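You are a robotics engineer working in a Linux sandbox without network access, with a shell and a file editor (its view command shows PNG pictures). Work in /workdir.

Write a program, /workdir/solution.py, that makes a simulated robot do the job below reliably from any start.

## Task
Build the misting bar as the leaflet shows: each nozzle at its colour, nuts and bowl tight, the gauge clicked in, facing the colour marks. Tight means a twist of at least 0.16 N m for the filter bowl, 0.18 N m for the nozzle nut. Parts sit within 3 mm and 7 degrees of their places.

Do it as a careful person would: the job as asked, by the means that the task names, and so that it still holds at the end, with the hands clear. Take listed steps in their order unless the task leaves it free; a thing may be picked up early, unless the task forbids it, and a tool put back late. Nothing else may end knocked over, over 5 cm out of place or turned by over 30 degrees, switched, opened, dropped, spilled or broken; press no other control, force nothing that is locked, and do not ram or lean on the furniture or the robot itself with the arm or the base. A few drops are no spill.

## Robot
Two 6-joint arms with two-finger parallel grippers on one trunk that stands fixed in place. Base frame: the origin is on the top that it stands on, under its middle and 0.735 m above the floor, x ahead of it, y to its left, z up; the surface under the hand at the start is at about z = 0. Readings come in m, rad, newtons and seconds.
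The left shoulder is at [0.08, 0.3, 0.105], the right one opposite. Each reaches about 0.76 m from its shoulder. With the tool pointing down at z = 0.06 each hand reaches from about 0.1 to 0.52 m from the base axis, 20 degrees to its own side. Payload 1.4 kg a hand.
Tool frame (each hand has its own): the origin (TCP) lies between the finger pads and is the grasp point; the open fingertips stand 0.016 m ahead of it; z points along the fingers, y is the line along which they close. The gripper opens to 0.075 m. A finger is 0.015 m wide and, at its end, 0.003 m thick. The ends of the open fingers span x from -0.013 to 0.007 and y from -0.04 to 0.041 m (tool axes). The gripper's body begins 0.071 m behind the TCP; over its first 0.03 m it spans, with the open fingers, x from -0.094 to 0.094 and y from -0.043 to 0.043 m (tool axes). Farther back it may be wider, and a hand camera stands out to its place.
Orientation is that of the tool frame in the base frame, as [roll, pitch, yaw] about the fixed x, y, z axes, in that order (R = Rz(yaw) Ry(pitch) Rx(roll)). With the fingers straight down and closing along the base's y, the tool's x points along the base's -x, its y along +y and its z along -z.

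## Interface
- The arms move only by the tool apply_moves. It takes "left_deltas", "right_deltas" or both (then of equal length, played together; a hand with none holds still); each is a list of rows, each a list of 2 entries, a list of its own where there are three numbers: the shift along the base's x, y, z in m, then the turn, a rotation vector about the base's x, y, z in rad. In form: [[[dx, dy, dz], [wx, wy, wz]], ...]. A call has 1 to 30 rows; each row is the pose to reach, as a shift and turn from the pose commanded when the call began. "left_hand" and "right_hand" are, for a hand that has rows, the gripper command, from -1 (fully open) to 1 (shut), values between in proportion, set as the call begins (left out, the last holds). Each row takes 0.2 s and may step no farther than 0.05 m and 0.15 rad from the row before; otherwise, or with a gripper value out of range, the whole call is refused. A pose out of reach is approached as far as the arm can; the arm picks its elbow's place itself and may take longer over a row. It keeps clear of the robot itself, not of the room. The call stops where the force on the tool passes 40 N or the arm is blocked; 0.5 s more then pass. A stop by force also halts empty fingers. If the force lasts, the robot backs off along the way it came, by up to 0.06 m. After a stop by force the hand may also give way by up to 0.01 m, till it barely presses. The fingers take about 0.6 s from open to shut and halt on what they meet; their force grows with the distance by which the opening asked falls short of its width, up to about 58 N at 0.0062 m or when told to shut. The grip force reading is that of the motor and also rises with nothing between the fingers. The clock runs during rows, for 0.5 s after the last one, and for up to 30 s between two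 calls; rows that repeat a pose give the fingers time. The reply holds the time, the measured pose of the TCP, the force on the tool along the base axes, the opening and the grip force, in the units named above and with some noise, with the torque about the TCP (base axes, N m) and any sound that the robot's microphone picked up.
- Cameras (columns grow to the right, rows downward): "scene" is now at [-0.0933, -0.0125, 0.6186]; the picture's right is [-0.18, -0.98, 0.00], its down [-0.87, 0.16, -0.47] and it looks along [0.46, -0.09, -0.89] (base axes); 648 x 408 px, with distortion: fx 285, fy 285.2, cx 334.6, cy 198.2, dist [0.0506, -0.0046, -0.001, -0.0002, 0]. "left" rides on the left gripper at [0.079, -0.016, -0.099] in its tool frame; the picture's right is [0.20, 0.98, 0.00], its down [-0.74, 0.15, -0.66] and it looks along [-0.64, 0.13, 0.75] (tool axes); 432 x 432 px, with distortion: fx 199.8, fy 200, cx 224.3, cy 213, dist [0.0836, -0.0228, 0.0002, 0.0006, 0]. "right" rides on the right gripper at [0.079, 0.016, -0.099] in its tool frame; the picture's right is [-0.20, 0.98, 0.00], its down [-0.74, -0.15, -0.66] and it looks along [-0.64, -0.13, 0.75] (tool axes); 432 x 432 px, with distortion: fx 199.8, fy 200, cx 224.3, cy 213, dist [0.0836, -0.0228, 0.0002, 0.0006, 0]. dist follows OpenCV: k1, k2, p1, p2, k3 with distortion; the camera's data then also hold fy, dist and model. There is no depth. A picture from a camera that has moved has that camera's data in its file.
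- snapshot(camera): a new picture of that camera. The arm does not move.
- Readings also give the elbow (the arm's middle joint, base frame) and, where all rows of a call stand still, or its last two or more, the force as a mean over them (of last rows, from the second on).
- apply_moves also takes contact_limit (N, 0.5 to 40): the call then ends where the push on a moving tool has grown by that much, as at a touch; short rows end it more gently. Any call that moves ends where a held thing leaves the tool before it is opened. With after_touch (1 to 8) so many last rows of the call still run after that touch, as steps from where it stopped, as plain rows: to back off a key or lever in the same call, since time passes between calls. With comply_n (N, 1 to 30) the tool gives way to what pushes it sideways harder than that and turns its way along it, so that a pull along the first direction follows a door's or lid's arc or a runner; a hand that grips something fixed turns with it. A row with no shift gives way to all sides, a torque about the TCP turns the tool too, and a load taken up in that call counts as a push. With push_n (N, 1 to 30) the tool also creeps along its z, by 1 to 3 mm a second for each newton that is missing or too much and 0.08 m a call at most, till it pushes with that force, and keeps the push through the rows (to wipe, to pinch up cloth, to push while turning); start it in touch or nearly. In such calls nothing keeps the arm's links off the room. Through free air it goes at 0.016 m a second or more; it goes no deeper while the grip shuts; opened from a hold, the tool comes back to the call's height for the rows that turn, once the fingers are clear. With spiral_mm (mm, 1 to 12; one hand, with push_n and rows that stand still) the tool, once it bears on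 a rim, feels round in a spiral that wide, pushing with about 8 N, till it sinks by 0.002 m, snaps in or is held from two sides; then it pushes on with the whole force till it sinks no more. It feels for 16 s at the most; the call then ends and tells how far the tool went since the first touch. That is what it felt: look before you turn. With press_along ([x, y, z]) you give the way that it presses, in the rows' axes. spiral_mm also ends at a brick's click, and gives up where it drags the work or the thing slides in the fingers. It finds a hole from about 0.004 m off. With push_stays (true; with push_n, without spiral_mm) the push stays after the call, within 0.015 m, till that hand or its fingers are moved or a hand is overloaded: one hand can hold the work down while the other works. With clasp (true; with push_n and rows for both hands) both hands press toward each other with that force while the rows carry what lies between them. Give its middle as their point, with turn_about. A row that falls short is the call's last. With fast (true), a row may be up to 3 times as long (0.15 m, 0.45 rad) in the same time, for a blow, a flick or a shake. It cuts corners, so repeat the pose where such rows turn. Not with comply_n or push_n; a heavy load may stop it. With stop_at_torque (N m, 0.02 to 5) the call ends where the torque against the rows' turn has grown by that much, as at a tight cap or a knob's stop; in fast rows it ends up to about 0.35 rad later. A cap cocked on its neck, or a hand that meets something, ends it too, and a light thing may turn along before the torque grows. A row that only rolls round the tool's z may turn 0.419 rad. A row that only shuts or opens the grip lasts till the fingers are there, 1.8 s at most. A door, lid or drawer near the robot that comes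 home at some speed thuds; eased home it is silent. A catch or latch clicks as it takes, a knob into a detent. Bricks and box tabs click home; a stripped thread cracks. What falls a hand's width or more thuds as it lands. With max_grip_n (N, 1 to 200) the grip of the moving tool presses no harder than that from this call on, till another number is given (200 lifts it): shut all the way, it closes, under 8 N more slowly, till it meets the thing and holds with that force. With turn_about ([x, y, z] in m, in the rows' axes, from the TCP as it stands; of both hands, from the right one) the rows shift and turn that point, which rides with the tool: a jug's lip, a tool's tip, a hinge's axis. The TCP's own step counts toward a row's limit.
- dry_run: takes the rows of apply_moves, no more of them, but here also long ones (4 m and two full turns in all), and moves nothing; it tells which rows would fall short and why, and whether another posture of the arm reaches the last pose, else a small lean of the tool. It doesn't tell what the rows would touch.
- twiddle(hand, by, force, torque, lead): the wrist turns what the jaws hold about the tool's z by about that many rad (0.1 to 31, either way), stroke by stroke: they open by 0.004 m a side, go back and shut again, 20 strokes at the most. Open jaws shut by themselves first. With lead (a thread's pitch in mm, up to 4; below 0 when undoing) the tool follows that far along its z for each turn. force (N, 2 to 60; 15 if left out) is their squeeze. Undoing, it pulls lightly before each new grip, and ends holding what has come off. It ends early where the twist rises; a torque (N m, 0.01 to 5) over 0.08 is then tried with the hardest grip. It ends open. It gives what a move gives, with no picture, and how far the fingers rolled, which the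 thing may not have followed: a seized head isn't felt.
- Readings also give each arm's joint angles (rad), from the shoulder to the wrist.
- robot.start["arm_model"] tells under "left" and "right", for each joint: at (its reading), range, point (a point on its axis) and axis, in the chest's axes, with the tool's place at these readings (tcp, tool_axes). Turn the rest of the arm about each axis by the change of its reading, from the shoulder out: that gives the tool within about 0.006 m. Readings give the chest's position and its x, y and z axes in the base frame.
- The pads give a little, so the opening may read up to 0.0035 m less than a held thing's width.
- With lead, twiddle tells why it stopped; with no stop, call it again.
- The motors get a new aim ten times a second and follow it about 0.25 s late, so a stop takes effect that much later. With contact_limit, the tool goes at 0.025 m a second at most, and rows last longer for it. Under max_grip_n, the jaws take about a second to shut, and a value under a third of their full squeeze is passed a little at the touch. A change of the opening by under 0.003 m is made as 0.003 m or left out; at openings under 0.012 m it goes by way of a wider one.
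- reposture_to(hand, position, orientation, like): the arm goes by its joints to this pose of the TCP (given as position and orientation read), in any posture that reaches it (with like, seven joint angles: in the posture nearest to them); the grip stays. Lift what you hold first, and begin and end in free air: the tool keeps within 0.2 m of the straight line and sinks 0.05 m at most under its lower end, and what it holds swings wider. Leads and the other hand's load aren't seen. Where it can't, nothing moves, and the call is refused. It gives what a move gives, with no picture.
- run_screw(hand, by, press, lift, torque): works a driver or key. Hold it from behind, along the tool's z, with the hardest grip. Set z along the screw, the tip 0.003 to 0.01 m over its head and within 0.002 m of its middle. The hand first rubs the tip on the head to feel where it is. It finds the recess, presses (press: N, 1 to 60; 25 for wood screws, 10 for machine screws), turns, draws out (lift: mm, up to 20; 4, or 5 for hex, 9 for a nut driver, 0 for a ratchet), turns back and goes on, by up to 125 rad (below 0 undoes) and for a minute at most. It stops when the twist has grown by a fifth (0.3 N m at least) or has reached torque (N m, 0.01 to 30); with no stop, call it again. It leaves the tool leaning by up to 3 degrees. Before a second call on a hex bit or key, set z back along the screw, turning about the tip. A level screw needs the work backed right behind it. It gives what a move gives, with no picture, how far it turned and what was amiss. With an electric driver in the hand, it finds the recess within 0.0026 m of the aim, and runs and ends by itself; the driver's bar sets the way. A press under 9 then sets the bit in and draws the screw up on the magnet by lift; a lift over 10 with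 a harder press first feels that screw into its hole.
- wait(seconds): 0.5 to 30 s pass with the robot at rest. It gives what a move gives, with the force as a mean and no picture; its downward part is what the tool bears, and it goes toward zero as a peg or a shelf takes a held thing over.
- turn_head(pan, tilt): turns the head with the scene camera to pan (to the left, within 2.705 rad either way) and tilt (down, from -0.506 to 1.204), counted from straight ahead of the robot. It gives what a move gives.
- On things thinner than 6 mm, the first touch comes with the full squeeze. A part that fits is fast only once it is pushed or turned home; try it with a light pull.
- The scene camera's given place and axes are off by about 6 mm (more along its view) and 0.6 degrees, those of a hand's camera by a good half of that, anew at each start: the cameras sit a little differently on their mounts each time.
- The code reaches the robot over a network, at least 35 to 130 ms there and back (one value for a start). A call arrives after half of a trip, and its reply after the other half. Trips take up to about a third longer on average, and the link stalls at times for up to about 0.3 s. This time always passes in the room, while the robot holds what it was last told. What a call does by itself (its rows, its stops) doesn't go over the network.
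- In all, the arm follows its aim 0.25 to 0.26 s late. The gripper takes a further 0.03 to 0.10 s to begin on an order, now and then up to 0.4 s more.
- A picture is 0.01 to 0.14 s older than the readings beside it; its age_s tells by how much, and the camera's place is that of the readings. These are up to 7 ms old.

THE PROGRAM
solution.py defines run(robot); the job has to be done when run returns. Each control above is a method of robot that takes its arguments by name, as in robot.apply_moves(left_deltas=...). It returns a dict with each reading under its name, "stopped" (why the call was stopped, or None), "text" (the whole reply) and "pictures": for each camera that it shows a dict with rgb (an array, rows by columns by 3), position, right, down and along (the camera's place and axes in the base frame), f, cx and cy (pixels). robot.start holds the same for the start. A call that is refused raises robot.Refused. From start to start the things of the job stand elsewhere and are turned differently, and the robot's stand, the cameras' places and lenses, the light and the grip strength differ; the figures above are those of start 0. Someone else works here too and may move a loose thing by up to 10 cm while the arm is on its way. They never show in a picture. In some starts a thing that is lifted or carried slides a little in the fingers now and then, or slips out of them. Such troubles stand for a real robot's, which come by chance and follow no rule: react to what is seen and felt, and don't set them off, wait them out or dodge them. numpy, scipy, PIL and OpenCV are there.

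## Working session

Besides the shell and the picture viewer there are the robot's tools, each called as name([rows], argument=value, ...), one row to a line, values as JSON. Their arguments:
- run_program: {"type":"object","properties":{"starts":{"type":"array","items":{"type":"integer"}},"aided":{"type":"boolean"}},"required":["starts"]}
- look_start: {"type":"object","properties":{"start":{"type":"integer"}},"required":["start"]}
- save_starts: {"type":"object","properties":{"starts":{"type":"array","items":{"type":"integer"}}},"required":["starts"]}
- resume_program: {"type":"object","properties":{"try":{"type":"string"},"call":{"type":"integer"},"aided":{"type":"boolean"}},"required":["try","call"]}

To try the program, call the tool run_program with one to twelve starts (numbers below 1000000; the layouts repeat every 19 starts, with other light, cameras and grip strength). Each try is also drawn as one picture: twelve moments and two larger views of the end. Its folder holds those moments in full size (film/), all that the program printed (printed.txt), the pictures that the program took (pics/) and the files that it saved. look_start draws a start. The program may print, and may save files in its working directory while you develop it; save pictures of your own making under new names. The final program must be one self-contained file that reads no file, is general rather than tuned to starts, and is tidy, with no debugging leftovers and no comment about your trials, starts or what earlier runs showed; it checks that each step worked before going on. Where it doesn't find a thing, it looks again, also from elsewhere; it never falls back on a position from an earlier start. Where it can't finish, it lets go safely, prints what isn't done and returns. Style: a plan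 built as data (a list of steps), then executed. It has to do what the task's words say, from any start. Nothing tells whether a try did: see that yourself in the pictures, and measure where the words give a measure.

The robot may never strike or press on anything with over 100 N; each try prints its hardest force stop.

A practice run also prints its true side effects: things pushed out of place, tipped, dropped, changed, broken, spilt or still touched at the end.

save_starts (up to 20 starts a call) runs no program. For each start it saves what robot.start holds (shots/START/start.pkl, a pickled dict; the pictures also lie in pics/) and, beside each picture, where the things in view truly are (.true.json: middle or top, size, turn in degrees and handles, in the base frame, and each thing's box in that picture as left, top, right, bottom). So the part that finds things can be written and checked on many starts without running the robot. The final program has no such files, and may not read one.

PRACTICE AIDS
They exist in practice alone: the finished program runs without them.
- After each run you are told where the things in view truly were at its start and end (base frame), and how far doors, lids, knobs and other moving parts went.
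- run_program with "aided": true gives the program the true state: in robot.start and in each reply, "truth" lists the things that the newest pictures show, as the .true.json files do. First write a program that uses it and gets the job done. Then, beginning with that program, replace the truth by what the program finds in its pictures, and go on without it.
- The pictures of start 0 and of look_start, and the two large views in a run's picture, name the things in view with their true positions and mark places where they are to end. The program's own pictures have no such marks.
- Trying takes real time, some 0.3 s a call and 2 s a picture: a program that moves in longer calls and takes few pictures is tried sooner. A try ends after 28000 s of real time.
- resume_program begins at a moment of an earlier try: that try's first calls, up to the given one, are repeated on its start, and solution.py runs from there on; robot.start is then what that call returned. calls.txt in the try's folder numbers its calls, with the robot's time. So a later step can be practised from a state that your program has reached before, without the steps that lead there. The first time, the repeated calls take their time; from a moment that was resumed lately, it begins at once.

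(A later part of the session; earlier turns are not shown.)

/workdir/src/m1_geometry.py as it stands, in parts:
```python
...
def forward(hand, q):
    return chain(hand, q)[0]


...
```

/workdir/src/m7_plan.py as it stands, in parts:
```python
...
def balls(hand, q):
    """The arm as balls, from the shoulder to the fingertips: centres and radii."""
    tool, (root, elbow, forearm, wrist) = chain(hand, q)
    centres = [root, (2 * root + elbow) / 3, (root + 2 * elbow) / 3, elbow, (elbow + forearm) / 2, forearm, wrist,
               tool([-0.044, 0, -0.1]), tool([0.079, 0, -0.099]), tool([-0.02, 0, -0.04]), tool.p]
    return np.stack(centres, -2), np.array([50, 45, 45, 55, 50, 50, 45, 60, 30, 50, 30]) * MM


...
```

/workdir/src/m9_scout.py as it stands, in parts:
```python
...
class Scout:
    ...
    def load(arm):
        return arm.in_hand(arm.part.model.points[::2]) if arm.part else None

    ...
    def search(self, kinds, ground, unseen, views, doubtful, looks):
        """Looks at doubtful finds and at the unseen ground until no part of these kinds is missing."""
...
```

```bash
cd /workdir && cat src/ma_*.py
```

```text
from m9_scout import *  # dev

# ---------------------------------------------------------------- taking and putting parts

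PAD = np.array([0.001, 0, 0.01])


def moved_with(kind, tool, before, after):
    """The tool pose that holds a part at the pose after as this one holds it at the pose before."""
    centre = before.inv(tool(PAD))[2] * Z
    turn = turn_onto(before.axis, after.axis) if kind.round else after.R @ before.R.T
    return tool.turned(turn, before(centre)).shifted(after(centre) - before(centre))


class Handler(Scout):
    """Picks parts up, checks how they sit in the fingers, and puts them down or into holes."""

    @staticmethod
    def above(arm, tool, lift, rise):
        """Joint angles of the tool lifted straight up as far as it goes, and swung up to the whole rise."""
        path = arm.line(tool, tool.shifted(lift * Z))
        if not len(path):
            raise Setback(f"the {arm.hand} arm cannot reach that far")
        return np.vstack([arm.rig.swung(path[-1], PAD, tool(PAD)[2] + rise), path[::-1]])

    def withdraw(self, arm, rise):
        """Takes the hand straight up."""
        tool = arm.tool
        if tool.p[2] > 0.07:
            self.check(arm, arm.swing(PAD, tool(PAD)[2] + rise, 0.008))
        else:
            self.check(arm, arm.follow(self.above(arm, tool, min(rise, 0.025), rise)[::-1], 0.2))

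    def recheck(self, part, view):
        """Brings a part's pose up to date from a close view; a setback if it is no longer where it was."""
        bench, before, middle = self.bench, part.pose, part.middle
        world = bench.world(part)
        if bench.finder.follow_up(part, view, world) < 1.2:
            shot(view, [part], f"doubt {part.sure:.2f}", part.middle)  # dev
            again = bench.finder.identify([part.kind], middle, [view], world, 0.02)
            if again and again.sure > part.sure:
                part.pose, part.sure, part.perch = again.pose, again.sure, None
        shot(view, [part], f"recheck {part.sure:.2f}", part.middle)  # dev
        compare(f"recheck {part.sure:.2f}", part)  # dev
        if part.sure < 0.7:
            bench.parts.remove(part)
            bench.audit(view)
            raise Setback(f"the {part.kind.name} is not where it was", middle)
        bench.audit(view)
        turn = angle_between(part.pose.axis, before.axis) if part.kind.round else norm(part.pose.minus(before)[3:])
        if norm(part.middle - middle) > 0.009 or turn > 12 * DEG or part not in bench.parts:
            raise Setback(f"the {part.kind.name} has moved", middle)

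    def pick(self, arm, part, planned, width, opening):
        """Takes the part with the tool at this pose, as corrected by two last looks, and lifts it."""
        bench, kind, before = self.bench, part.kind, part.pose
        self.travel(arm, self.above(arm, planned, 0.02, 0.035)[0], opening)
        view = bench.look(arm)
        bench.calibrate(arm, [view], sigmas=(0.002,) * 3 + (0.008,) * 3)
        self.recheck(part, view)
        tool = moved_with(kind, planned, before, part.pose)
        way = self.above(arm, tool, 0.02, 0.03)
        if self.planner.room(arm, way, opening, bench.terrain(part), others=False).min() < -0.003:
            raise Setback(f"there is no room for the fingers at the {kind.name}")
        self.check(arm, arm.follow(way[:-1], 0.2))
        view, seen = bench.look(arm), part.pose
        fit = bench.finder.refine(part, [view], bench.world(part), ((4, 3), (2, 2)))
        shot(view, [part], f"last {fit.quality:.2f} {fit.count}", part.middle)  # dev
        compare(f"last {fit.quality:.2f}", part)  # dev
        if fit.quality < 0.4:
            part.pose = seen
        tool = moved_with(kind, planned, before, part.pose)
        arm.trim(PAD, tool(PAD), 0.0011, 2)
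        left = arm.sink(PAD, tool(PAD)[2])
        log("pick at", mm(arm.tool(PAD) - tool(PAD)), (rotvec(arm.tool.R @ tool.R.T) / DEG).round(1))  # dev
        held = arm.tool.inv @ part.pose
        if left < 0.003:
            arm.grip(0, 4, max_grip_n=kind.squeeze)
        log("gripped", arm.width, width)  # dev
        if not -0.004 < arm.width - width < 0.003:
            arm.grip(opening)
            self.withdraw(arm, 0.03)
            raise Setback(f"the fingers missed the {kind.name}", part.middle)
        centre, spindle = held(held.inv(PAD)[2] * Z), held.R[:, 2 if kind.round else 0]
        held = held.turned(turn_onto(spindle, unit(spindle * [1, 0, 1])), centre).shifted(-Y * centre[1])
        arm.part, arm.in_hand, arm.as_gripped, arm.holding = part, held, held, arm.width
        bench.parts.remove(part)
        part.seat = part.perch = None
        self.withdraw(arm, 0.03)
        if not self.measure_hold(arm, bench.look(arm)):
            print(f"the {kind.name} is hard to see between the fingers")

    def measure_hold(self, arm, view):
        """Measures how the part sits between the fingers. Returns whether the picture showed it."""
        self.check(arm)
        part, tool, world = arm.part, arm.tool, self.bench.world()
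        turns = (0.015 if part.kind.round else 0.08, 0.12, 0.02)

        def fitted(start, anchor, shifts):
            part.pose = tool @ start
            prior = prior_about(tool(PAD), part.pose.p, shifts + turns, tool.R)
            fit = fit_body(part, [view], world, prior, (5, 3, 2, 2), tool @ anchor, 1.5)
            return fit.quality, tool.inv @ part.pose

        def apart(a, b):
            return norm(a(part.model.points) - b(part.model.points), axis=1).mean()

        quality, held = fitted(arm.in_hand, arm.as_gripped, (0.002, 0.0004, 0.001))
        if quality < 0.45 or apart(held, arm.in_hand) > 0.003:
            log("   doubt hold %.2f" % quality, mm(apart(held, arm.in_hand)))  # dev
            starts = [arm.in_hand.turned(about(Y, tip * DEG), PAD).shifted(np.array([x, 0, z]) * MM)
                      for tip in (-14, 0, 14) for x, z in ((0, 0), (-4, 0), (4, 0), (0, 5), (0, -4))]
            other, slid = max((fitted(start, start, (0.004, 0.0004, 0.004)) for start in starts), key=lambda f: f[0])
            if other > max(quality + 0.05, 0.4):
                quality, held, arm.as_gripped = other, slid, slid
        change = held.minus(arm.in_hand)  # dev
        if quality > 0.35:
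            arm.in_hand = held
        part.pose = tool @ arm.in_hand
        shot(view, [part], f"held {quality:.2f}", part.middle, 0.04)  # dev
        compare(f"held {quality:.2f} {mm(change[:3])} {(change[3:] / DEG).round(1)}", part)  # dev
        return quality > 0.35

    def let_go(self, arm, pose, rise=0.03):
        """Opens the fingers, notes that the part is now at this pose, and takes the hand up."""
        part, arm.part = arm.part, None
        arm.grip(min(arm.width + 0.013, arm.OPEN))
        part.pose = pose
        self.bench.parts.append(part)
        self.withdraw(arm, rise)
        return part

    def put_pose(self, arm, station):
        tool = self.planner.put_pose(arm, station, self.bench.terrain())
        if tool is None:
            raise Setback(f"the {arm.part.kind.name} cannot be put there as it is held")
        return tool

    def put_down(self, arm, station):
        """Sets the held part on the board."""
        bench, part = self.bench, arm.part
        self.travel(arm, self.above(arm, self.put_pose(arm, station), 0.015, 0.025)[0])
        view = bench.look(arm)
        self.measure_hold(arm, view)
        tool = self.put_pose(arm, station)
        way = self.above(arm, tool, 0.015, 0.02)
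        self.travel(arm, way[0])
        self.check(arm, arm.follow(way[:-1], 0.15))
        points = arm.in_hand(part.model.points)
        lowest = points[tool(points)[:, 2].argmin()]
        left = arm.sink(lowest, tool(lowest)[2] - 0.005, 1.0)
        log("put down", mm(left - 0.005), "tip %.0f" % (angle_between((arm.tool @ arm.in_hand).axis, Z) / DEG))  # dev
        self.check(arm)
        shift = (arm.tool @ arm.in_hand)(part.model.centre) - station.pose(part.model.centre)
        self.let_go(arm, station.pose.shifted(shift * [1, 1, 0]))

    def sight_hole(self, arm, hole):
        """Measures the held part and the hole in one picture. Returns the picture and the mouth's place."""
        view = self.bench.look(arm)
        self.measure_hold(arm, view)
        seen = self.bench.sight(hole.body, view, [arm.part])
        if hole.body is self.bench.bar and (seen is None or norm(seen.pose(hole.mouth) - hole.body.pose(hole.mouth)) > 0.006):
            raise Setback("the bar has moved", bar_moved=True)
        seen = seen or hole.body
        shot(view, [arm.part, seen], "hover", seen.pose(hole.mouth), 0.03, 256)  # dev
        return view, seen.pose(hole.mouth)

    def line_up(self, arm, hole, height, offset, tolerance):
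        """Hovers with the foot at this height over the hole, where a swing takes it in. Returns the mouth's place."""
        mouth = hole.body.pose(hole.mouth)
        for look in range(4):
            above = arm.tool(arm.in_hand.p)[2] - mouth[2] - height
            if abs(above) > 0.0015:
                self.check(arm, arm.swing(arm.in_hand.p, mouth[2] + height))
                arm.rest()
            mouth = self.sight_hole(arm, hole)[1]
            miss = arm.miss(arm.in_hand.p, mouth + offset)
            log("  line up", mm(miss), mm(arm.tool(arm.in_hand.p)[2] - mouth[2]), "tip %.1f" % (arm.part.tip / DEG))  # dev
            if norm(miss) < tolerance * (1 + look / 3) or look == 3:
                break
            arm.trim(arm.in_hand.p, mouth + offset, 0.7 * tolerance)
        return mouth

    def bring_over(self, arm, station):
        """Carries the held part over a hole, so that it comes to stand as planned when it swings down to the mouth."""
        bench, hole = self.bench, station.hole
        for _ in range(3):
            mouth = hole.body.pose(hole.mouth)
            tool = self.put_pose(arm, station)
            meant, landing = tool @ arm.in_hand, arm.line(tool, tool.shifted(hole.depth * Z))[-1]
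            self.travel(arm, arm.rig.swung(landing, arm.in_hand.p, mouth[2] + hole.hovers[0] + 0.01))
            view, mouth = self.sight_hole(arm, hole)
            if hole.under and bench.gone(hole.under, view, 0.4):
                raise Setback(f"the {hole.under.kind.name} has left its place", mouth)
            landed = arm.rig.tool(arm.rig.swung(arm.links, arm.in_hand.p, mouth[2])) @ arm.in_hand
            turn = angle_between(landed.axis, meant.axis) if arm.part.kind.round else norm(landed.minus(meant)[3:])
            log("  over", mm(landed.p - mouth), "turn %.1f" % (turn / DEG), "lean %.0f" % (angle_between(meant.axis, Z) / DEG), "tool %.0f" % (angle_between(tool.axis, -Z) / DEG))  # dev
            if turn < 3 * DEG + station.slack / 3 and norm(landed.p - mouth) < 0.007:
                return

    def enter(self, arm, station, needed):
        """Feeds the held part's foot into a hole, at least this deep, by tapping until it goes in."""
        hole = station.hole
        self.bring_over(arm, station)
        for height in hole.hovers[:-1]:
            self.line_up(arm, hole, height, np.zeros(3), 0.0015)
        for tap in range(9):
            offset = about(Z, 2.4 * tap) @ X * 0.75 * hole.play * np.sqrt(max(tap - 1, 0))
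            mouth = self.line_up(arm, hole, hole.hovers[-1], offset, 0.62 * hole.play)
            sunk = hole.depth + 0.001 - arm.sink(arm.in_hand.p, mouth[2] - hole.depth - 0.001)
            log("  tap", tap, "sunk", mm(sunk), mm(arm.tool(arm.in_hand.p) - mouth), "bearing %.1f" % arm.bearing)  # dev
            self.check(arm)
            if sunk > needed:
                self.sight_hole(arm, hole)  # dev
                return
            view, mouth = self.sight_hole(arm, hole)
            foot = arm.tool(arm.in_hand.p)
            along = (foot - view.pose.p) * (mouth[2] - foot[2]) / (foot - view.pose.p)[2]
            log("  touch", mm(foot - mouth), mm(along))  # dev
            if norm(along) < 0.006 and len(hole.hovers) == 1 and hole.body is self.bench.bar:
                arm.in_hand = arm.as_gripped = arm.in_hand.shifted(along @ arm.tool.R)
        self.withdraw(arm, hole.hovers[0] + 0.01)
        raise Setback(f"the {arm.part.kind.name} does not go in")

    def set_aside(self, arm, station):
        """Leaves the held part at a station on its way."""
        if station.hole:
            self.enter(arm, station, 0.6 * station.hole.depth - 0.009 * np.sin(station.slack))
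            self.let_go(arm, station.pose)
        else:
            self.put_down(arm, station)

    def fetch(self, part, goal, shunned):
        """Returns the arm that holds the part fit for the goal, after putting it down and taking it anew if need be."""
        for _ in range(6):
            way = self.planner.way(part, goal, self.bench.waystations(part), self.bench.terrain(part), shunned)
            if way is None:
                self.bench.parts.remove(part)
                raise Setback(f"there is no way to take the {part.kind.name}", part.middle)
            arm, tool, width, opening, station = way
            log("--- leg", arm.hand, "tilt %.0f" % (grasps_of(part.kind).tilt[S.grasp[0]] / DEG), "style", grasps_of(part.kind).style[S.grasp[0]], S.grasp[1:], "total %.1f" % S.total, arm.rig.joints(tool).round(2), "goal" if station is goal else (mm(station.pose.p), bool(station.hole)))  # dev
            shunned.append((arm, tool))
            self.pick(arm, part, tool, width, opening)
            if station is goal:
                return arm
            self.set_aside(arm, station)
            shunned.clear()
        raise Setback(f"the {part.kind.name} does not come to lie as needed")

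    def inspect(self, arm, part, seat):
        """Where a part that was left at this seat on the bar really is, in the bar's frame, as seen from two sides."""
        bench = self.bench
        views = [bench.look(arm)]
        views += filter(None, [self.look_at(part.middle, views, [arm])])
        for view in views:
            seen = bench.sight(bench.bar, view)
            if seen is None:
                raise Setback("the bar has moved", bar_moved=True)
            view.carry(bench.bar.pose @ seen.pose.inv @ view.pose)
        fits = []
        for rise in (0, 0.004, 0.009):
            part.pose = bench.bar.pose @ seat.shifted(rise * Z)
            prior = stiffness((0.0015, 0.0015, 0.004, 0.06, 0.06, 0.2))
            fits.append((fit_body(part, views, bench.world(), prior, (5, 3, 2, 2), gap=1.5).quality - 10 * rise, part.pose))
        quality, part.pose = max(fits, key=lambda f: f[0])
        for view in views:  # dev
            shot(view, [part], f"inspect {quality:.2f}", part.middle)  # dev
        compare(f"inspect {quality:.2f} {mm((bench.bar.pose.inv @ part.pose).p - seat.p)}", part)  # dev
        if quality < 0.35:
            bench.parts.remove(part)
            bench.audit(views[-1])
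            raise Setback(f"the {part.kind.name} is not in its place", part.middle)
        return bench.bar.pose.inv @ part.pose

    def come_over(self, arm, part, tools, opening):
        """Brings the hand over a part on the bar. Returns the tool poses as corrected by a look at the bar."""
        bench = self.bench
        self.make_way(arm, arm.rig.joints(tools))
        self.travel(arm, self.above(arm, tools[0], 0, 0.04)[0], opening)
        seen = bench.sight(bench.bar, bench.look(arm))
        if seen is None or norm(seen.pose(part.seat.p) - bench.bar.pose(part.seat.p)) > 0.006:
            raise Setback("the bar has moved", bar_moved=True)
        return tools.shifted(seen.pose(part.seat.p) - bench.bar.pose(part.seat.p))

    def turn(self, arm, part, tools, strokes, squeeze, pace, torque):
        """Turns a part with up to this many strokes through the tool poses. Returns whether the torque ended one."""
        width = part.kind.turning[0] * MM
        tools = self.come_over(arm, part, tools, width + 0.014)
        path, start, stopped = arm.rig.joints(tools), tools[0](PAD), None
        for stroke in range(strokes):
            self.check(arm, arm.follow(path[::-1] if stroke else path[:1], 1.0 if stroke else 0.2))
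            log("  at", mm(arm.tool(PAD) - start))  # dev
            arm.trim(PAD, start, 0.002, 1)
            if abs(arm.tool(PAD)[2] - start[2]) > 0.003:
                arm.swing(PAD, start[2])
            arm.grip(0, 3, max_grip_n=squeeze)
            held = -0.004 < arm.width - width < 0.003
            w, q0 = arm.width, arm.tool  # dev
            if held:
                stopped = arm.follow(path, pace, (-2.5 * Z, PAD), stop_at_torque=torque)
            log("  stroke", stroke, squeeze, w, arm.width, "turned %.0f" % (-rotvec(arm.tool.R @ q0.R.T)[2] / DEG % 360), mm(arm.tool(PAD) - tools[-1](PAD)), arm.force, arm.moment, stopped)  # dev
            arm.grip(width + 0.014)
            if stopped or not held:
                break
        self.withdraw(arm, 0.04)
        if not held:
            raise Setback(f"the fingers missed the {part.kind.name}", part.middle)
        return bool(stopped) and ("torque" in stopped or "twist" in stopped)

    def screw(self, part, torque):
        """Runs a part down its thread with a light grip, then tightens it slowly to this torque. Returns the arm."""
        bench, squeeze = self.bench, part.kind.turning[2]
        stroke = self.planner.stroke(part.kind, bench.bar.pose(part.seat.p) - 0.003 * Z, bench.terrain(part))
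        if stroke is None:
            raise Setback(f"there is no room to turn the {part.kind.name}")
        arm, tools = stroke
        count = len(tools.p)
        log("stroke", arm.hand, 5 * count, "tilt %.0f" % (angle_between(tools.axis[0], -Z) / DEG))  # dev
        for _ in range(4):
            if not self.turn(arm, part, tools, 330 // count + 1, squeeze, 1.0, 0.14):
                break
            if self.turn(arm, part, tools[max(count // 2 - 5, 0):][:10], 1, 1.6 * squeeze, 0.2, torque):
                return arm
        raise Setback(f"the {part.kind.name} does not come tight", part.middle)

    def bear_down(self, arm, point, forces):
        """Presses a point of the tool straight down, harder and harder, until there is a click."""
        arm.clicked = False
        top = arm.tool(point)  # dev
        for force in forces:
            stopped = arm.send(np.tile(arm.q + arm.strain(arm.q, -force * Z, point), (2, 1)))
            log("  push", force, mm(arm.tool(point) - top), arm.force, arm.clicked)  # dev
            if stopped or arm.clicked:
                break
        arm.rest()
        return arm.clicked

    def push_in(self, arm, pose):
        """Turns the held part in its socket to face like this pose and pushes it in. Returns whether it clicked."""
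        tool, foot = arm.tool, arm.in_hand.p
        turn = pose.minus(tool @ arm.in_hand)[5]
        log("  facing %.1f" % (turn / DEG))  # dev
        if abs(turn) > 1.5 * DEG:
            self.check(arm, arm.follow(arm.line(tool, tool.turned(about(Z, turn), tool(foot))), 0.15))
        arm.grip(0, 2, max_grip_n=55)
        return self.bear_down(arm, foot, np.arange(8, 25, 4))

    def press(self, part):
        """Presses on the gauge's rim with both fingertips until it clicks in. Returns the arm."""
        bench, opening, tips = self.bench, 0.022, np.array([0.001, 0, 0.016])
        R = np.array([about(Z, spin * DEG) @ about(Y, tilt * DEG) @ DOWN for spin in (0, 180) for tilt in range(-30, 31, 5)])
        tools = bench.bar.pose @ part.seat @ Pose(0.062 * Z - R @ tips, R)
        costs = np.array([self.planner.rate(arm, tools, np.full(len(R), opening), Station(None, 0.0, gap=0.0),
                                            bench.terrain(part)) for arm in self.arms])
        if costs.min() == np.inf:
            raise Setback("the gauge's top is out of reach")
        a, best = np.unravel_index(costs.argmin(), costs.shape)
        arm = self.arms[a]
        rim = self.come_over(arm, part, tools[[best]], opening)[0](tips)
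        self.check(arm, arm.swing(tips, rim[2] + 0.008))
        arm.trim(tips, rim, 0.0012)
        left = arm.sink(tips, rim[2] - 0.006)
        log("  on rim", mm(arm.tool(tips) - rim))  # dev
        clicked = left > 0.002 and self.bear_down(arm, tips, np.arange(12, 37, 4))
        self.withdraw(arm, 0.035)
        if not clicked:
            raise Setback("the gauge does not click in", part.middle)
        return arm
```

```bash
cd /workdir && cat src/mb_*.py src/devtrace.py dev/harness.py
```

```text
from ma_hands import *  # dev
import traceback  # dev

# ---------------------------------------------------------------- the plan and its execution

@dataclass(eq=False)
class Step:
    """One part to be fitted. Heights are those of its foot over the table, in mm.

    y: its port along the bar. mouth: where it enters. release: where it is let go. rest: where it then stays.
    home: where it is when fastened. torque: the twist with which it is screwed down; without, it is clicked in.
    hovers: the heights over the mouth at which it is lined up. tilt: how far the tool may lean from its axis.
    under: the step whose part lies beneath it."""
    name: str
    kind: Kind
    y: float
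    mouth: float
    release: float
    rest: float
    home: float = None
    torque: float = 0.0
    hovers: tuple = (4,)
    tilt: float = 50
    under: "Step" = None
    part: Part = None
    fastened: bool = False
    setbacks: int = 0

    def seat(self, height):
        return Pose(np.array([0, self.y, height]) * MM)

    def station(self, bench):
        under = self.under and self.under.part
        centre = under.seat.p if under and under.kind is STRAINER else self.seat(0).p
        hole = Hole(bench.bar, np.r_[centre[:2], self.mouth * MM], (self.mouth - self.release) * MM,
                    tuple(height * MM for height in self.hovers), under=under)
        return Station(bench.bar.pose @ Pose(hole.mouth - hole.depth * Z), hole.depth, tilt=self.tilt * DEG, gap=0.011, hole=hole)


def make_plan(marks):
    """The leaflet's steps in their order. marks: the colours of the marks from the filter's end on."""
    screen = Step("screen in the filter head", SCREEN, FILTER_Y, PORT_TOP, 69, 68.5)
    bowl = Step("bowl screwed over the screen", BOWL, FILTER_Y, PORT_TOP, 75, 76.5, 69.5, 0.3, (47, 6), 20, screen)
    strainers = [Step(f"strainer in the {colour} port", STRAINER, y, PORT_TOP, 68, 62.5) for colour, y in zip(marks, PORT_Y)]
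    nozzles = [Step(f"{colour} nozzle on its strainer", NOZZLES[colour], step.y, 83.2, 79.5, 79.5, tilt=35, under=step)
               for colour, step in zip(marks, strainers)]
    nuts = [Step(f"nut screwed over the {colour} nozzle", NUT, step.y, PORT_TOP, 75.5, 75.5, 68.7, 0.3, (35, 13), 25, step)
            for colour, step in zip(marks, nozzles)]
    gauge = Step("gauge clicked in, facing the marks", GAUGE, GAUGE_Y, GAUGE_TOP, 65, 63, 62.5, tilt=35)
    return [screen, bowl, *strainers, *nozzles, *nuts, gauge]


class Job(Handler):
    """Carries the steps out, and tries each again from what the cameras show when it fails."""

    ATTEMPTS = 10

    def __init__(self, robot):
        super().__init__(robot)
        self.plan, self.setback, self.last_seen, self.shunned = [], None, None, []

    def seated(self, step):
        return step.part in self.bench.parts and step.part.seat is not None

    def done(self, step):
        return self.seated(step) and (step.fastened or not step.home)

    def loose_part(self, step):
        """The loose part of the step's kind that lies best, looked for anew if none is known."""
        for search in (False, True):
            if search:
                self.search_again(step.kind, self.last_seen)
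            parts = [part for part in self.bench.parts if part.kind is step.kind and not part.seat]
            if parts:
                goal = self.bench.bar.pose(step.seat(step.rest).p)
                return min(parts, key=lambda part: norm(part.middle - goal) + 0.1 * part.tip)
        raise Setback(f"the {step.kind.name} is nowhere to be seen")

    def approve(self, arm, step, height, leeway):
        """Sees that the step's part sits at this height, give or take the leeway, and notes its seat."""
        part, wanted = step.part, step.seat(height)
        part.seat = None
        seat = self.inspect(arm, part, wanted)
        off, part.perch = seat.minus(wanted), part.pose
        if norm(off[:2]) > 0.0025 or abs(off[2]) > leeway or norm(off[3:5] if part.kind.round else off[3:]) > 6.5 * DEG:
            step.fastened = False
            raise Setback(f"the {step.kind.name} does not sit right", part.middle)
        part.seat = wanted.shifted(np.clip(off[:3], -0.0006, 0.0006) * [1, 1, 0])
        self.bench.move_bar(self.bench.bar.pose)

    def fit(self, step):
        """Brings a part to its seat."""
        bench, goal = self.bench, step.station(self.bench)
        arm = self.fetch(self.loose_part(step), goal, self.shunned)
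        self.enter(arm, goal, min(0.7 * goal.hole.depth, 0.005) - 0.003 * bool(step.torque))
        step.fastened = step.kind is GAUGE and self.push_in(arm, goal.pose)
        step.part = self.let_go(arm, bench.bar.pose @ step.seat(step.rest), 0.035)
        self.approve(arm, step, step.rest, 0.008 if step.torque else 0.0025)

    def fasten(self, step):
        """Screws or presses a part home."""
        arm = self.screw(step.part, step.torque) if step.torque else self.press(step.part)
        step.fastened = True
        self.approve(arm, step, step.home, 0.003)

    def put_away(self, arm):
        """Sets down what the hand holds, at the first free place where it can."""
        standing, lying = self.bench.waystations(arm.part)
        stations = [Station(each.pose, slack=slack) for slack in (10 * DEG, 45 * DEG, 90 * DEG)
                    for each in standing + lying if not each.hole]
        station = next((each for each in stations if self.planner.put_pose(arm, each, self.bench.terrain())), None)
        if station is None:
            raise Setback(f"there is no place to put the {arm.part.kind.name}")
        self.put_down(arm, station)

    def recover(self, setback):
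        """Frees the hands and finds the bar again if it is in doubt."""
        self.last_seen = setback.place
        for arm in self.arms:
            if self.planner.room(arm, arm.links[None], arm.width, self.bench.terrain(), self.load(arm), False)[0] < 0.004:
                self.withdraw(arm, 0.035)
        if setback.bar_moved:
            self.follow_bar()
        for arm in self.arms:
            if arm.part:
                self.put_away(arm)

    def attempt(self, name, action):
        """Recovers from the last setback, if any, and does the action. Returns whether that went well."""
        try:
            if self.setback and self.plan:
                self.recover(self.setback)
            self.setback = None
            checkpoint(self, name)  # dev
            action()
        except (Setback, self.robot.Refused, ValueError, LookupError) as error:
            self.setback = error if isinstance(error, Setback) else Setback(str(error))
            log("!!!", error if isinstance(error, Setback) else traceback.format_exc())  # dev
            print(f"{name}: {error}")
        return self.setback is None

    def prepare(self):
        """Looks the bench over and makes the plan."""
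        if any(self.attempt("survey", self.survey) for _ in range(3)):
            self.plan = make_plan(self.bench.marks)

    def work(self):
        """Goes on with the first step that is not done, until all are or one keeps failing."""
        while (step := next((step for step in self.plan if not self.done(step)), None)) and step.setbacks < self.ATTEMPTS:
            if self.attempt(step.name, lambda: (self.fasten if self.seated(step) else self.fit)(step)):
                self.shunned.clear()
            else:
                step.setbacks += 1

    def finish(self):
        """Sets down whatever is still held, raises the hands clear and tells what is not done."""
        for arm in self.arms if self.bench.bar else ():
            any(self.attempt("clearing the hands", lambda: self.retire(arm)) for _ in range(3))
        undone = [step.name for step in self.plan if not self.done(step)] if self.plan else ["any of the steps"]
        print("Not done: " + "; ".join(undone) if undone else "The misting bar is built.")


def run(robot):
    cv2.setNumThreads(1)
    job = Job(robot)
    job.prepare()
    job.work()
    job.finish()
# development only: logging, overlays, truth comparison
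import pickle,time,os,sys,copy
from m2_vision import *
np.set_printoptions(precision=3,suppress=True,linewidth=220)
class S: tiles=[]; views=[]; truth={}; clock=0; f=None; t0=time.time(); page=0; offset=np.zeros(3); calls=0; on=False; verbose=False
def log(*a):
    if not S.on: return
    if S.f is None: S.f=open('log.txt','w')
    print(f'[{S.calls} {S.clock:.0f}s c{time.process_time():.0f}]',*a,file=S.f,flush=True)
def mm(x): return (np.asarray(x)*1e3).round(1)
def draw(v,items,crop,size):
    im=np.clip(v.image,0,255).astype(np.uint8); x,y,r=[int(round(a)) for a in crop]; x=min(max(x,0),im.shape[1]-1); y=min(max(y,0),im.shape[0]-1)
    im=cv2.copyMakeBorder(im,r,r,r,r,0)[y:y+2*r,x:x+2*r]; o=np.array([x-r,y-r]); scale=size/(2*r); im=cv2.resize(im,(size,size),interpolation=cv2.INTER_CUBIC)
    for uv,c in items:
        for u in uv: cv2.circle(im,tuple(int(x) for x in np.round(np.clip(((u-o+.5)*scale-.5),-9e3,9e3)*8)),5,c,-1,cv2.LINE_AA,3)
    return im
def shot(v,bodies,label,centre=None,radius=.04,size=256):
    if not S.on: return
    crop=(216,216,216) if centre is None else (*v.pixel(centre),min(radius*v.focal[0]/max((centre-v.pose.p)@v.pose.axis,.05),216))
    im=draw(v,[(v.pixel(b.pose(v.outline(b,list(bodies),3.).points)),c) for b,c in zip(bodies,[(255,0,255)]+[(0,255,255)]*20)],crop,size)[::-1,::-1].copy()
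    for col,w in (((0,0,0),3),((255,255,0),1)): cv2.putText(im,f'{S.calls} {label}',(3,13),0,.42,col,w,cv2.LINE_AA)
    os.makedirs('tiles',exist_ok=True); cv2.imwrite(f'tiles/{S.page:04d}_{S.calls:04d}_{label.split()[0]}.jpg',im[:,:,::-1],[1,92]); S.page+=1
def keep(v):
    if not S.on: return
    os.makedirs('views',exist_ok=True); w=copy.copy(v); w.arm=None; w.hand=v.arm.hand; w.width=v.arm.width; w.image=None; w.raw=S.raw; w.gains=(v.image.sum((0,1))/S.raw.sum((0,1),dtype=np.float64)); w.truth=dict(S.seen); w.x=v.arm.rig.x.copy(); w.mount=v.arm.rig.mount
    w.state=[(p.kind.name,p.pose,p.seat) for p in S.bench.parts]; w.bar=S.bench.bar.pose; w.board=S.bench.board.pose; w.held=(v.arm.part.kind.name,v.arm.in_hand) if v.arm.part else None; w.offset=S.offset
    pickle.dump(w,open(f'views/{S.calls:04d}.pkl','wb'))
NAME={'thimble strainer':'strainer','nozzle nut':'nut','filter screen':'screen','filter bowl':'bowl','pressure gauge':'gauge'}
RED=[(376,-8),(376,-58),(326,-58),(326,42),(376,42),(376,-58),(326,242),(376,-108),(376,-8),(376,-108),(376,-108),(376,-108),(376,-8),(376,192),(376,-8),(376,42),(376,-58),(376,-108),(376,-108)]
def to_true(): return Pose(np.r_[RED[int(os.getcwd().split('start')[-1].split('_')[0])%19],0]*1e-3)@S.bench.board.pose.inv
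def compare(tag,part,pose=None):
    if not S.on: return
    pose=to_true()@(pose or part.pose); m=pose(part.model.centre); T=[t for t in list(S.seen.values())+list(S.truth.values()) if NAME.get(t['name'],t['name'].replace('mist ',''))==part.kind.name]
    t=min(T,key=lambda t:norm(np.array(t['centre'])-m)+(0 if t in S.seen.values() else .03)) if T else None
    log(tag,part.kind.name,mm(m),'tip %.0f'%(angle_between(pose.axis,Z)/DEG),*(('| err',mm(m-t['centre']),'tilt',t['tilt'],'yaw',t['yaw'],'true',mm(t['centre'])) if t else ()))
class Spy:
    def __init__(s,robot):
        S.robot=s; s.robot=robot; s.start=robot.start; s.Refused=robot.Refused; S.on=True; S.seen={}; s.take(robot.start)
    def take(s,r):
        S.clock=r.get('clock',S.clock)
        if r.get('pictures'):
            S.raw=list(r['pictures'].values())[0]['rgb']; T=r.get('truth') or []
            S.seen={i:t for i,t in enumerate(T)}
            for t in T: S.truth[t['name'],round(t['centre'][0],2),round(t['centre'][1],2)]=t
    def __getattr__(s,n):
        def f(**k):
            r=getattr(s.robot,n)(**k); S.calls+=1; s.take(r); S.last=r
            extra=[l for l in r.get('text','').split('\n') if l and l.split(':')[0] not in s.start and not l.startswith(('left_','right_','stop')) and 'joints allow' not in l]
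            if r.get('stopped') or (extra and n!='snapshot'): log('  <'+n+'>',(r.get('stopped') or '').split('; the comm')[0],' / '.join(extra)[:300])
            return r
        return f
S.rec=[]
def record(arm):
    if S.on: S.rec.append((S.calls,arm.hand,arm.aim.copy(),arm.q.copy(),arm.force,arm.moment,arm.width))
def _ids():
    import m8_bench as B
    D={'kind '+k.name:k for k in B.KIT}; D.update({'model '+k.name:k.model for k in B.KIT}); D['robot']=S.robot; return D
def checkpoint(job,name):
    if not S.on: return
    log("=====",name)
    if not job.plan: return
    ids={id(v):k for k,v in _ids().items()}; b=job.bench; keep=b._terrain,b.finder; b._terrain=None,None; b.finder=None
    class P(pickle.Pickler):
        def persistent_id(s,o): return ids.get(id(o))
    os.makedirs('ckpt',exist_ok=True); P(open(f'ckpt/{S.calls:04d}.pkl','wb')).dump((job,S.truth,S.calls)); b._terrain,b.finder=keep
    pickle.dump(S.rec,open('rec.pkl','wb'))
def restore(path):
    ids=_ids()
    class U(pickle.Unpickler):
        def persistent_load(s,k): return ids[k]
    job,S.truth,S.calls=U(open(path,'rb')).load(); S.bench=job.bench; job.bench.move_bar(job.bench.bar.pose); return job
import os; os.environ['OMP_NUM_THREADS']='1'; os.environ['OPENBLAS_NUM_THREADS']='1'
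import sys,json,shutil
cfg=json.load(open('/workdir/dev/cfg.json'))
sys.path.insert(0,'/workdir/src')
from mb_job import *
import traceback
def run(robot):
    cv2.setNumThreads(1); spy=Spy(robot); n=os.getcwd().split('start')[-1].split('_')[0]
    exec(cfg.get('patch',{}).get(n,''),globals())
    try:
        if cfg.get('resume'):
            job=restore('/workdir/runs/'+cfg['resume'])
        else:
            job=Job(spy); job.prepare()
        only=cfg.get('only',{}).get(n)
        if only:
            full=getattr(job,'full',job.plan); job.full=full; job.plan=[full[i] for i in only]
        job.work(); job.finish()
        log('undone',[s.name for s in job.plan if not job.done(s)])
    except Exception:
        log(traceback.format_exc()); print(traceback.format_exc()[-200:])
    pickle.dump(S.rec,open('rec.pkl','wb'))
    import resource; log('maxrss',resource.getrusage(resource.RUSAGE_SELF).ru_maxrss//1024)
```

```bash
cd /workdir && cp -r src old/src_ctx6 && cat dev/hs.py dev/vw.py dev/ck.py dev/ed.py dev/tl.py && cat dev/cfg.json && ls runs | tail -30
```

```text
# sequences of views with a held part: true centre in the tool frame
import sys; sys.path.insert(0,'/workdir/dev'); from vw import *
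def sequences(runs):
    for run in runs:
        cur=[]
        for c in calls(run)+[None]:
            v=getview(run,c) if c else None
            if cur and (v is None or not v.held or v.held[0]!=cur[0].held[0]): yield cur; cur=[]
            if v is not None and v.held:
                v.kind=KINDS[v.held[0]]; T=truth(v,v.kind.name); P=[v.tool.inv(v.true.inv(np.array(t['centre']))) for t in T]
                i=int(np.argmin([norm(p) for p in P])) if P else None
                v.tc=P[i] if P and norm(P[i])<.05 else None; v.tt=T[i]['tilt'] if P else None; cur.append(v)
def allruns(pat): return sorted(os.path.basename(d) for p in pat.split(',') for d in glob.glob(f'/workdir/runs/{p}_start*'))
if __name__=='__main__':
    for seq in sequences(allruns(sys.argv[1])):
        s=[v for v in seq if v.tc is not None]
        if len(s)<2: continue
        C=np.array([v.tc for v in s]); d=norm(np.diff(C,axis=0),axis=1); i=d.argmax()
        if d.max()>.003: print(s[0].run,s[0].kind.name,s[i].call,'->',s[i+1].call,mm(C[i+1]-C[i]),'n',len(s),'tilts',[v.tt for v in s[max(i-1,0):i+3]])
# saved views of a run
import os; os.environ['OMP_NUM_THREADS']='1'
import sys,glob,time,types; sys.path.insert(0,'/workdir/src')
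from mb_job import *
KINDS={k.name:k for k in KIT}; BAR,BOARD,SUR,BACK,STAND=bar_model(),board_model(),surroundings_model(),backdrop_model(),stand_model()
def getview(run,call):
    v=pickle.load(open(glob.glob(f'/workdir/runs/{run}/views/{call:04d}.pkl')[0],'rb')); v.image=v.raw.astype(np.float32)*np.float32(v.gains); v.call=call; v.run=run
    v.barb,v.boardb=Body(BAR,v.bar),Body(BOARD,v.board); v.fix=[v.barb,v.boardb,Body(SUR,v.board),Body(BACK,v.board),Body(STAND,Pose())]
    v.parts=[Part(KINDS[n].model,p,kind=KINDS[n],seat=s) for n,p,s in v.state]; v.tool=v.robot[0].pose
    v.true=Pose(np.r_[RED[int(run.split('start')[-1].split('_')[0])%19],0]*1e-3)@v.board.inv
    return v
def calls(run): return [int(f[-8:-4]) for f in sorted(glob.glob(f'/workdir/runs/{run}/views/*.pkl'))]
def truth(v,name): return [t for t in v.truth.values() if NAME.get(t['name'],t['name'].replace('mist ',''))==name]
def sheet(T,c=6,out='v'):
    T=T+[T[0]*0]*(-len(T)%c); cv2.imwrite(f'/workdir/pics/{out}.png',np.vstack([np.hstack(T[i:i+c]) for i in range(0,len(T),c)])[:,:,::-1])
def tile(v,bodies,label,centre=None,radius=.04,size=256):
    crop=(216,216,216) if centre is None else (*v.pixel(centre),min(radius*v.focal[0]/max((centre-v.pose.p)@v.pose.axis,.05),216))
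    im=draw(v,[(v.pixel(b.pose(v.outline(b,list(bodies),3.).points)),c) for b,c in zip(bodies,[(255,0,255)]+[(0,255,255)]*20)],crop,size)[::-1,::-1].copy()
    for col,w in (((0,0,0),3),((255,255,0),1)): cv2.putText(im,label,(3,13),0,.42,col,w,cv2.LINE_AA)
    return im
# load a checkpoint offline
import os; os.environ['OMP_NUM_THREADS']='1'
import sys,glob,time,types; sys.path.insert(0,'/workdir/src')
from mb_job import *
def load(run,call=None):
    F=sorted(glob.glob(f'/workdir/runs/{run}/ckpt/*.pkl')); f=F[-1] if call is None else [x for x in F if int(x[-8:-4])<=call][-1]
    S.robot=None; return restore(f)
def sub(f,a,b,n=1):
    import glob
    f=glob.glob(f'/workdir/src/{f}*.py')[0]; s=open(f).read(); assert a in s,(f,a); open(f,'w').write(s.replace(a,b,n))
# contact sheet of tiles: tl.py RUN [pattern] [first] [count] [cols]
import sys,glob,cv2,numpy as np,re
a=sys.argv[1:]+[None]*5
F=[f for r in a[0].split(',') for f in sorted(glob.glob(f'/workdir/runs/*{r}/tiles/*.jpg')) if re.search(a[1] or '',f.split('/')[-1])]
n0=int(a[2] or 0); print(len(F)); F=F[n0:][:int(a[3] or 24)]; c=int(a[4] or 6)
T=[cv2.imread(f) for f in F]; T+=[T[0]*0]*(-len(T)%c)
cv2.imwrite('/workdir/pics/v.png',np.vstack([np.hstack(T[i:i+c]) for i in range(0,len(T),c)]))
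{"only": {"0": [14, 2, 6, 10], "1": [2, 3, 14, 6], "2": [2, 4, 8, 12], "3": [2, 5, 6, 9], "4": [0, 1], "7": [0, 1], "9": [2, 3, 14], "11": [2, 3, 14], "15": [0, 1], "17": [0, 2, 3, 4, 5]}, "patch": {"0": "Handler.push_in=lambda *a:False"}}006_start0
006_start3
007_start0
007_start3
008_start0
008_start1
008_start6
009_start0
009_start4
009_start7
009_start9
010_start15
010_start4
011_start6
012_start0
012_start1
012_start2
012_start4
012_start6
012_start7
013_start0
013_start1
013_start11
013_start15
013_start17
013_start2
013_start3
013_start4
013_start7
013_start9
```

```bash
cd /workdir && grep -h -B3 -A3 "robot's body" runs/013_start{2,3,4}/log.txt | cut -c1-260 | grep -v "^--$" | head -50
```

```text
[488 909s c93] held 0.71 [ 0.8 -0.1  0.8] [ 0.   2.3 -0. ] green nozzle [196.4 153.7  56.2] tip 12 | err [ 1.4 -0.3  1.2] tilt 13 yaw 15.0 true [195. 154.  55.]
[488 909s c93]    sight 0.67 457 [-0.  -0.7  0.6] [-0.08  0.01 -0.13]
[488 909s c93]   over [-1.   2.5 -0. ] turn 1.5 lean 10 tool 46
[489 910s c93]   <apply_moves> None left hand out of reach, approached as far as the arm can: row 1 (row 1: the arm would meet the robot's body; short by 0.003 m and 0.035 rad)
[489 910s c93] !!! the left arm was stopped: out of reach
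[492 916s c93] held 0.81 [-0.3  0.1 -0.2] [-0.  -0.6 -0. ] green nozzle [166.3  12.6  41.1] tip 90 | err [-0.7 -0.4  1.1] tilt 90 yaw -30.0 true [167.  13.  40.]
[495 920s c93] put down 0.6 tip 89
[730 1300s c116] held 0.67 [ 0.6 -0.1  0.8] [0.1 2.2 0.2] green nozzle [196.9 154.4  56.1] tip 17 | err [0.9 0.4 1.1] tilt 18 yaw 44.0 true [196. 154.  55.]
[730 1300s c116]    sight 0.67 461 [-0.2 -0.6  0.4] [-0.01  0.04 -0.13]
[730 1300s c116]   over [-1.4  2.7 -0. ] turn 1.6 lean 15 tool 46
[731 1300s c116]   <apply_moves> None left hand out of reach, approached as far as the arm can: row 1 (row 1: the arm would meet the robot's body; short by 0.005 m and 0.017 rad)
[731 1300s c116] !!! the left arm was stopped: out of reach
[734 1306s c117] held 0.70 [-0.8  0.1 -0.8] [-0.1 -2.6 -0.2] green nozzle [166.1  13.7  40.4] tip 92 | err [ 0.1 -0.3  0.4] tilt 90 yaw -69.0 true [166.  14.  40.]
[737 1311s c117] put down 0.8 tip 89
[218 469s c103] cal left 0.76 227 [5.7] 17 7 
[218 469s c103] recheck 1.38 strainer [250.3 383.4  19. ] tip 1 | err [ 1.3  0.4 -1. ] tilt 0 yaw 172.0 true [249. 383.  20.]
[218 469s c103] GONE -0.88 bowl [299.5 394.   32.2] tip 94 | err [-1.5  1.  -0.8] tilt 93 yaw -7.0 true [301. 393.  33.]
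[219 472s c104]   <apply_moves> None left hand out of reach, approached as far as the arm can: row 7 (row 7: the arm would meet the robot's body; short by 0.007 m and 0.0 rad)
[219 472s c104] !!! the left arm was stopped: out of reach
[220 474s c104] ===== strainer in the blue port
[220 474s c104] --- leg left tilt 20 style 1 (0, 0) total 0.8 [-0.35 -0.34  2.46  0.74  1.75  0.45] goal
[58 143s c47] missing [] 0
[58 143s c47] ===== screen in the filter head
[58 143s c47] --- leg left tilt -35 style 1 (0, 0) total 1.5 [ 1.29  0.03  2.41  1.23  1.8  -0.43] goal
[59 171s c48]   <apply_moves> None left hand out of reach, approached as far as the arm can: row 10 (row 10: the arm would meet the robot's body; short by 0.004 m and 0.017 rad)
[59 171s c48] !!! the left arm was stopped: out of reach
[59 171s c48] ===== screen in the filter head
[59 171s c48] --- leg left tilt -30 style 1 (0, 0) total 1.6 [-0.06 -0.05  2.45  1.21  1.27  0.43] goal
```

```bash
cd /workdir && cat > dev/b1.py <<'E'
import sys; sys.path.insert(0,'/workdir/dev'); from vw import *
import re
for d in sorted(glob.glob('/workdir/runs/01[0-9]_start*')):
    if not os.path.exists(d+'/rec.pkl'): continue
    rec=pickle.load(open(d+'/rec.pkl','rb')); R={}
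    for i,r in enumerate(rec): R.setdefault(r[0],i)
    for l in open(d+'/log.txt'):
        if "robot's body" in l or 'other arm' in l:
            c=int(l[1:].split()[0]); 
            if c not in R: print(d,c,'?',l[:200]); continue
            _,hand,aim,q,*_,w=rec[R[c]]
            t=forward(hand,q); cs,rad=balls(hand,q)
            print(d[14:],c,hand,'q',q.round(2),'aim',aim.round(2),'tcp',mm(t.p),'w',w,re.search(r'row \d+.*',l).group(0)[:30], re.search(r'short by.*',l).group(0))
            print('      wrist',mm(cs[6]),'body',mm(cs[7]),'cam',mm(cs[8]),'elbow',mm(cs[3]),'fore',mm(cs[5]))
E
python3 dev/b1.py
```

```text
012_start4 60 right q [ 1.38  0.5   1.51  0.3   1.43 -0.13] aim [ 1.4   0.55  1.48  0.28  1.43 -0.09] tcp [143.7 234.2  94.5] w 0.036 row 17 (row 17: the arm would  short by 0.012 m and 0.017 rad)
      wrist [143.8 139.6 238.2] body [143.7 189.  194. ] cam [143.9 107.7 101.6] elbow [  87.2 -157.1  337.3] fore [133.6  85.9 288. ]
012_start7 317 left q [-0.01 -0.2   1.81  1.28  1.68  0.02] aim [-0.02 -0.19  1.8   1.3   1.69  0.03] tcp [290.7 318.9 168.9] w 0.0749 row 1 (row 1: the arm would me short by 0.007 m and 0.052 rad)
      wrist [294.1 301.6 340. ] body [309.8 309.  276. ] cam [190.7 305.6 245.5] elbow [ 28.8 299.8 364. ] fore [276.5 301.5 411.9]
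013_start17 270 left q [-0.03 -0.4   2.41  1.23  1.38  0.7 ] aim [-0.07 -0.43  2.48  1.2   1.41  0.63] tcp [168.9 244.1  69.3] w 0.048 row 7 (row 7: the arm would me short by 0.008 m and 0.017 rad)
      wrist [217.2 304.8 222.8] body [210.6 292.1 158.1] cam [121.3 211.  181.9] elbow [-21.7 297.5 348.6] fore [225.  305.1 296.4]
013_start17 272 left q [ 0.91 -0.39  2.35  1.16  1.71 -0.33] aim [ 1.1  -0.37  2.46  1.25  1.8  -0.53] tcp [169.6 219.7  73.8] w 0.03 row 21 (row 21: the arm would  short by 0.003 m and 0.035 rad)
      wrist [165.  166.1 237.2] body [172.7 171.  171.5] cam [131.6 286.9 174.2] elbow [ 10.4 363.2 349.2] fore [164.3 167.  311.2]
013_start17 273 left q [ 0.9  -0.4   2.35  1.17  1.71 -0.34] aim [ 0.91 -0.69  2.35  1.16  1.71 -0.33] tcp [170.3 220.8  74.5] w 0.03 row 1 (row 1: the arm would me short by 0.006 m and 0.052 rad)
      wrist [164.9 167.2 237.9] body [172.8 172.  172.2] cam [132.4 288.2 174.8] elbow [  9.4 364.1 348.6] fore [164.  168.3 311.9]
013_start17 286 left q [ 0.9  -0.42  2.35  1.17  1.71 -0.33] aim [ 0.9  -0.72  2.35  1.17  1.71 -0.33] tcp [169.4 220.   77.1] w 0.03 row 4 (left hand): the arm was short by 0.006 m and 0.052 rad) / the left forearm leant on something, up to 50 N / hardest press of base, trunk or arm so far: 57 N
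      wrist [162.  170.2 241.6] body [170.8 173.5 176. ] cam [130.1 289.6 175.3] elbow [  5.3 369.6 345.6] fore [160.1 172.7 315.5]
013_start2 489 left q [ 1.61  0.07  2.36  1.1   2.19 -0.82] aim [ 1.61  0.14  2.35  1.11  2.19 -0.81] tcp [177.3 149.8  57.7] w 0.0107 row 1 (row 1: the arm would me short by 0.003 m and 0.035 rad)
      wrist [ 51.8  83.3 154.8] body [ 91.1 101.9 104.7] cam [166.9 158.  183.7] elbow [ 58.6 262.2 368.4] fore [ 50.8  55.9 223.5]
013_start2 731 left q [ 1.6   0.08  2.35  1.11  2.19 -0.82] aim [ 1.61  0.14  2.36  1.11  2.19 -0.82] tcp [178.3 151.5  57.6] w 0.0105 row 1 (row 1: the arm would me short by 0.005 m and 0.017 rad)
      wrist [ 52.9  83.1 153.4] body [ 92.2 102.6 103.7] cam [167.9 157.3 183.7] elbow [ 58.7 259.8 368.2] fore [ 51.9  54.6 221.7]
013_start3 219 left q [-0.64 -0.67  2.67  0.6   1.15 -0.64] aim [-0.63 -0.66  2.73  0.52  1.14 -0.64] tcp [243.1 381.   42.5] w 0.0304 row 7 (row 7: the arm would me short by 0.007 m and 0.0 rad)
      wrist [174.6 384.5 200.2] body [215.6 381.3 148.2] cam [120.4 393.6  71.2] elbow [-55.2 215.1 312.6] fore [144.  362.  263.8]
013_start4 59 left q [ 1.25 -0.29  2.29  1.4   1.78 -0.48] aim [ 1.3  -0.25  2.38  1.31  1.82 -0.41] tcp [142.1 226.2  96.2] w 0.036 row 10 (row 10: the arm would  short by 0.004 m and 0.017 rad)
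      wrist [114.2 135.  239.4] body [122.5 155.  176.7] cam [142.9 270.1 215. ] elbow [ 42.7 352.6 358. ] fore [120.1 117.2 310.9]
```

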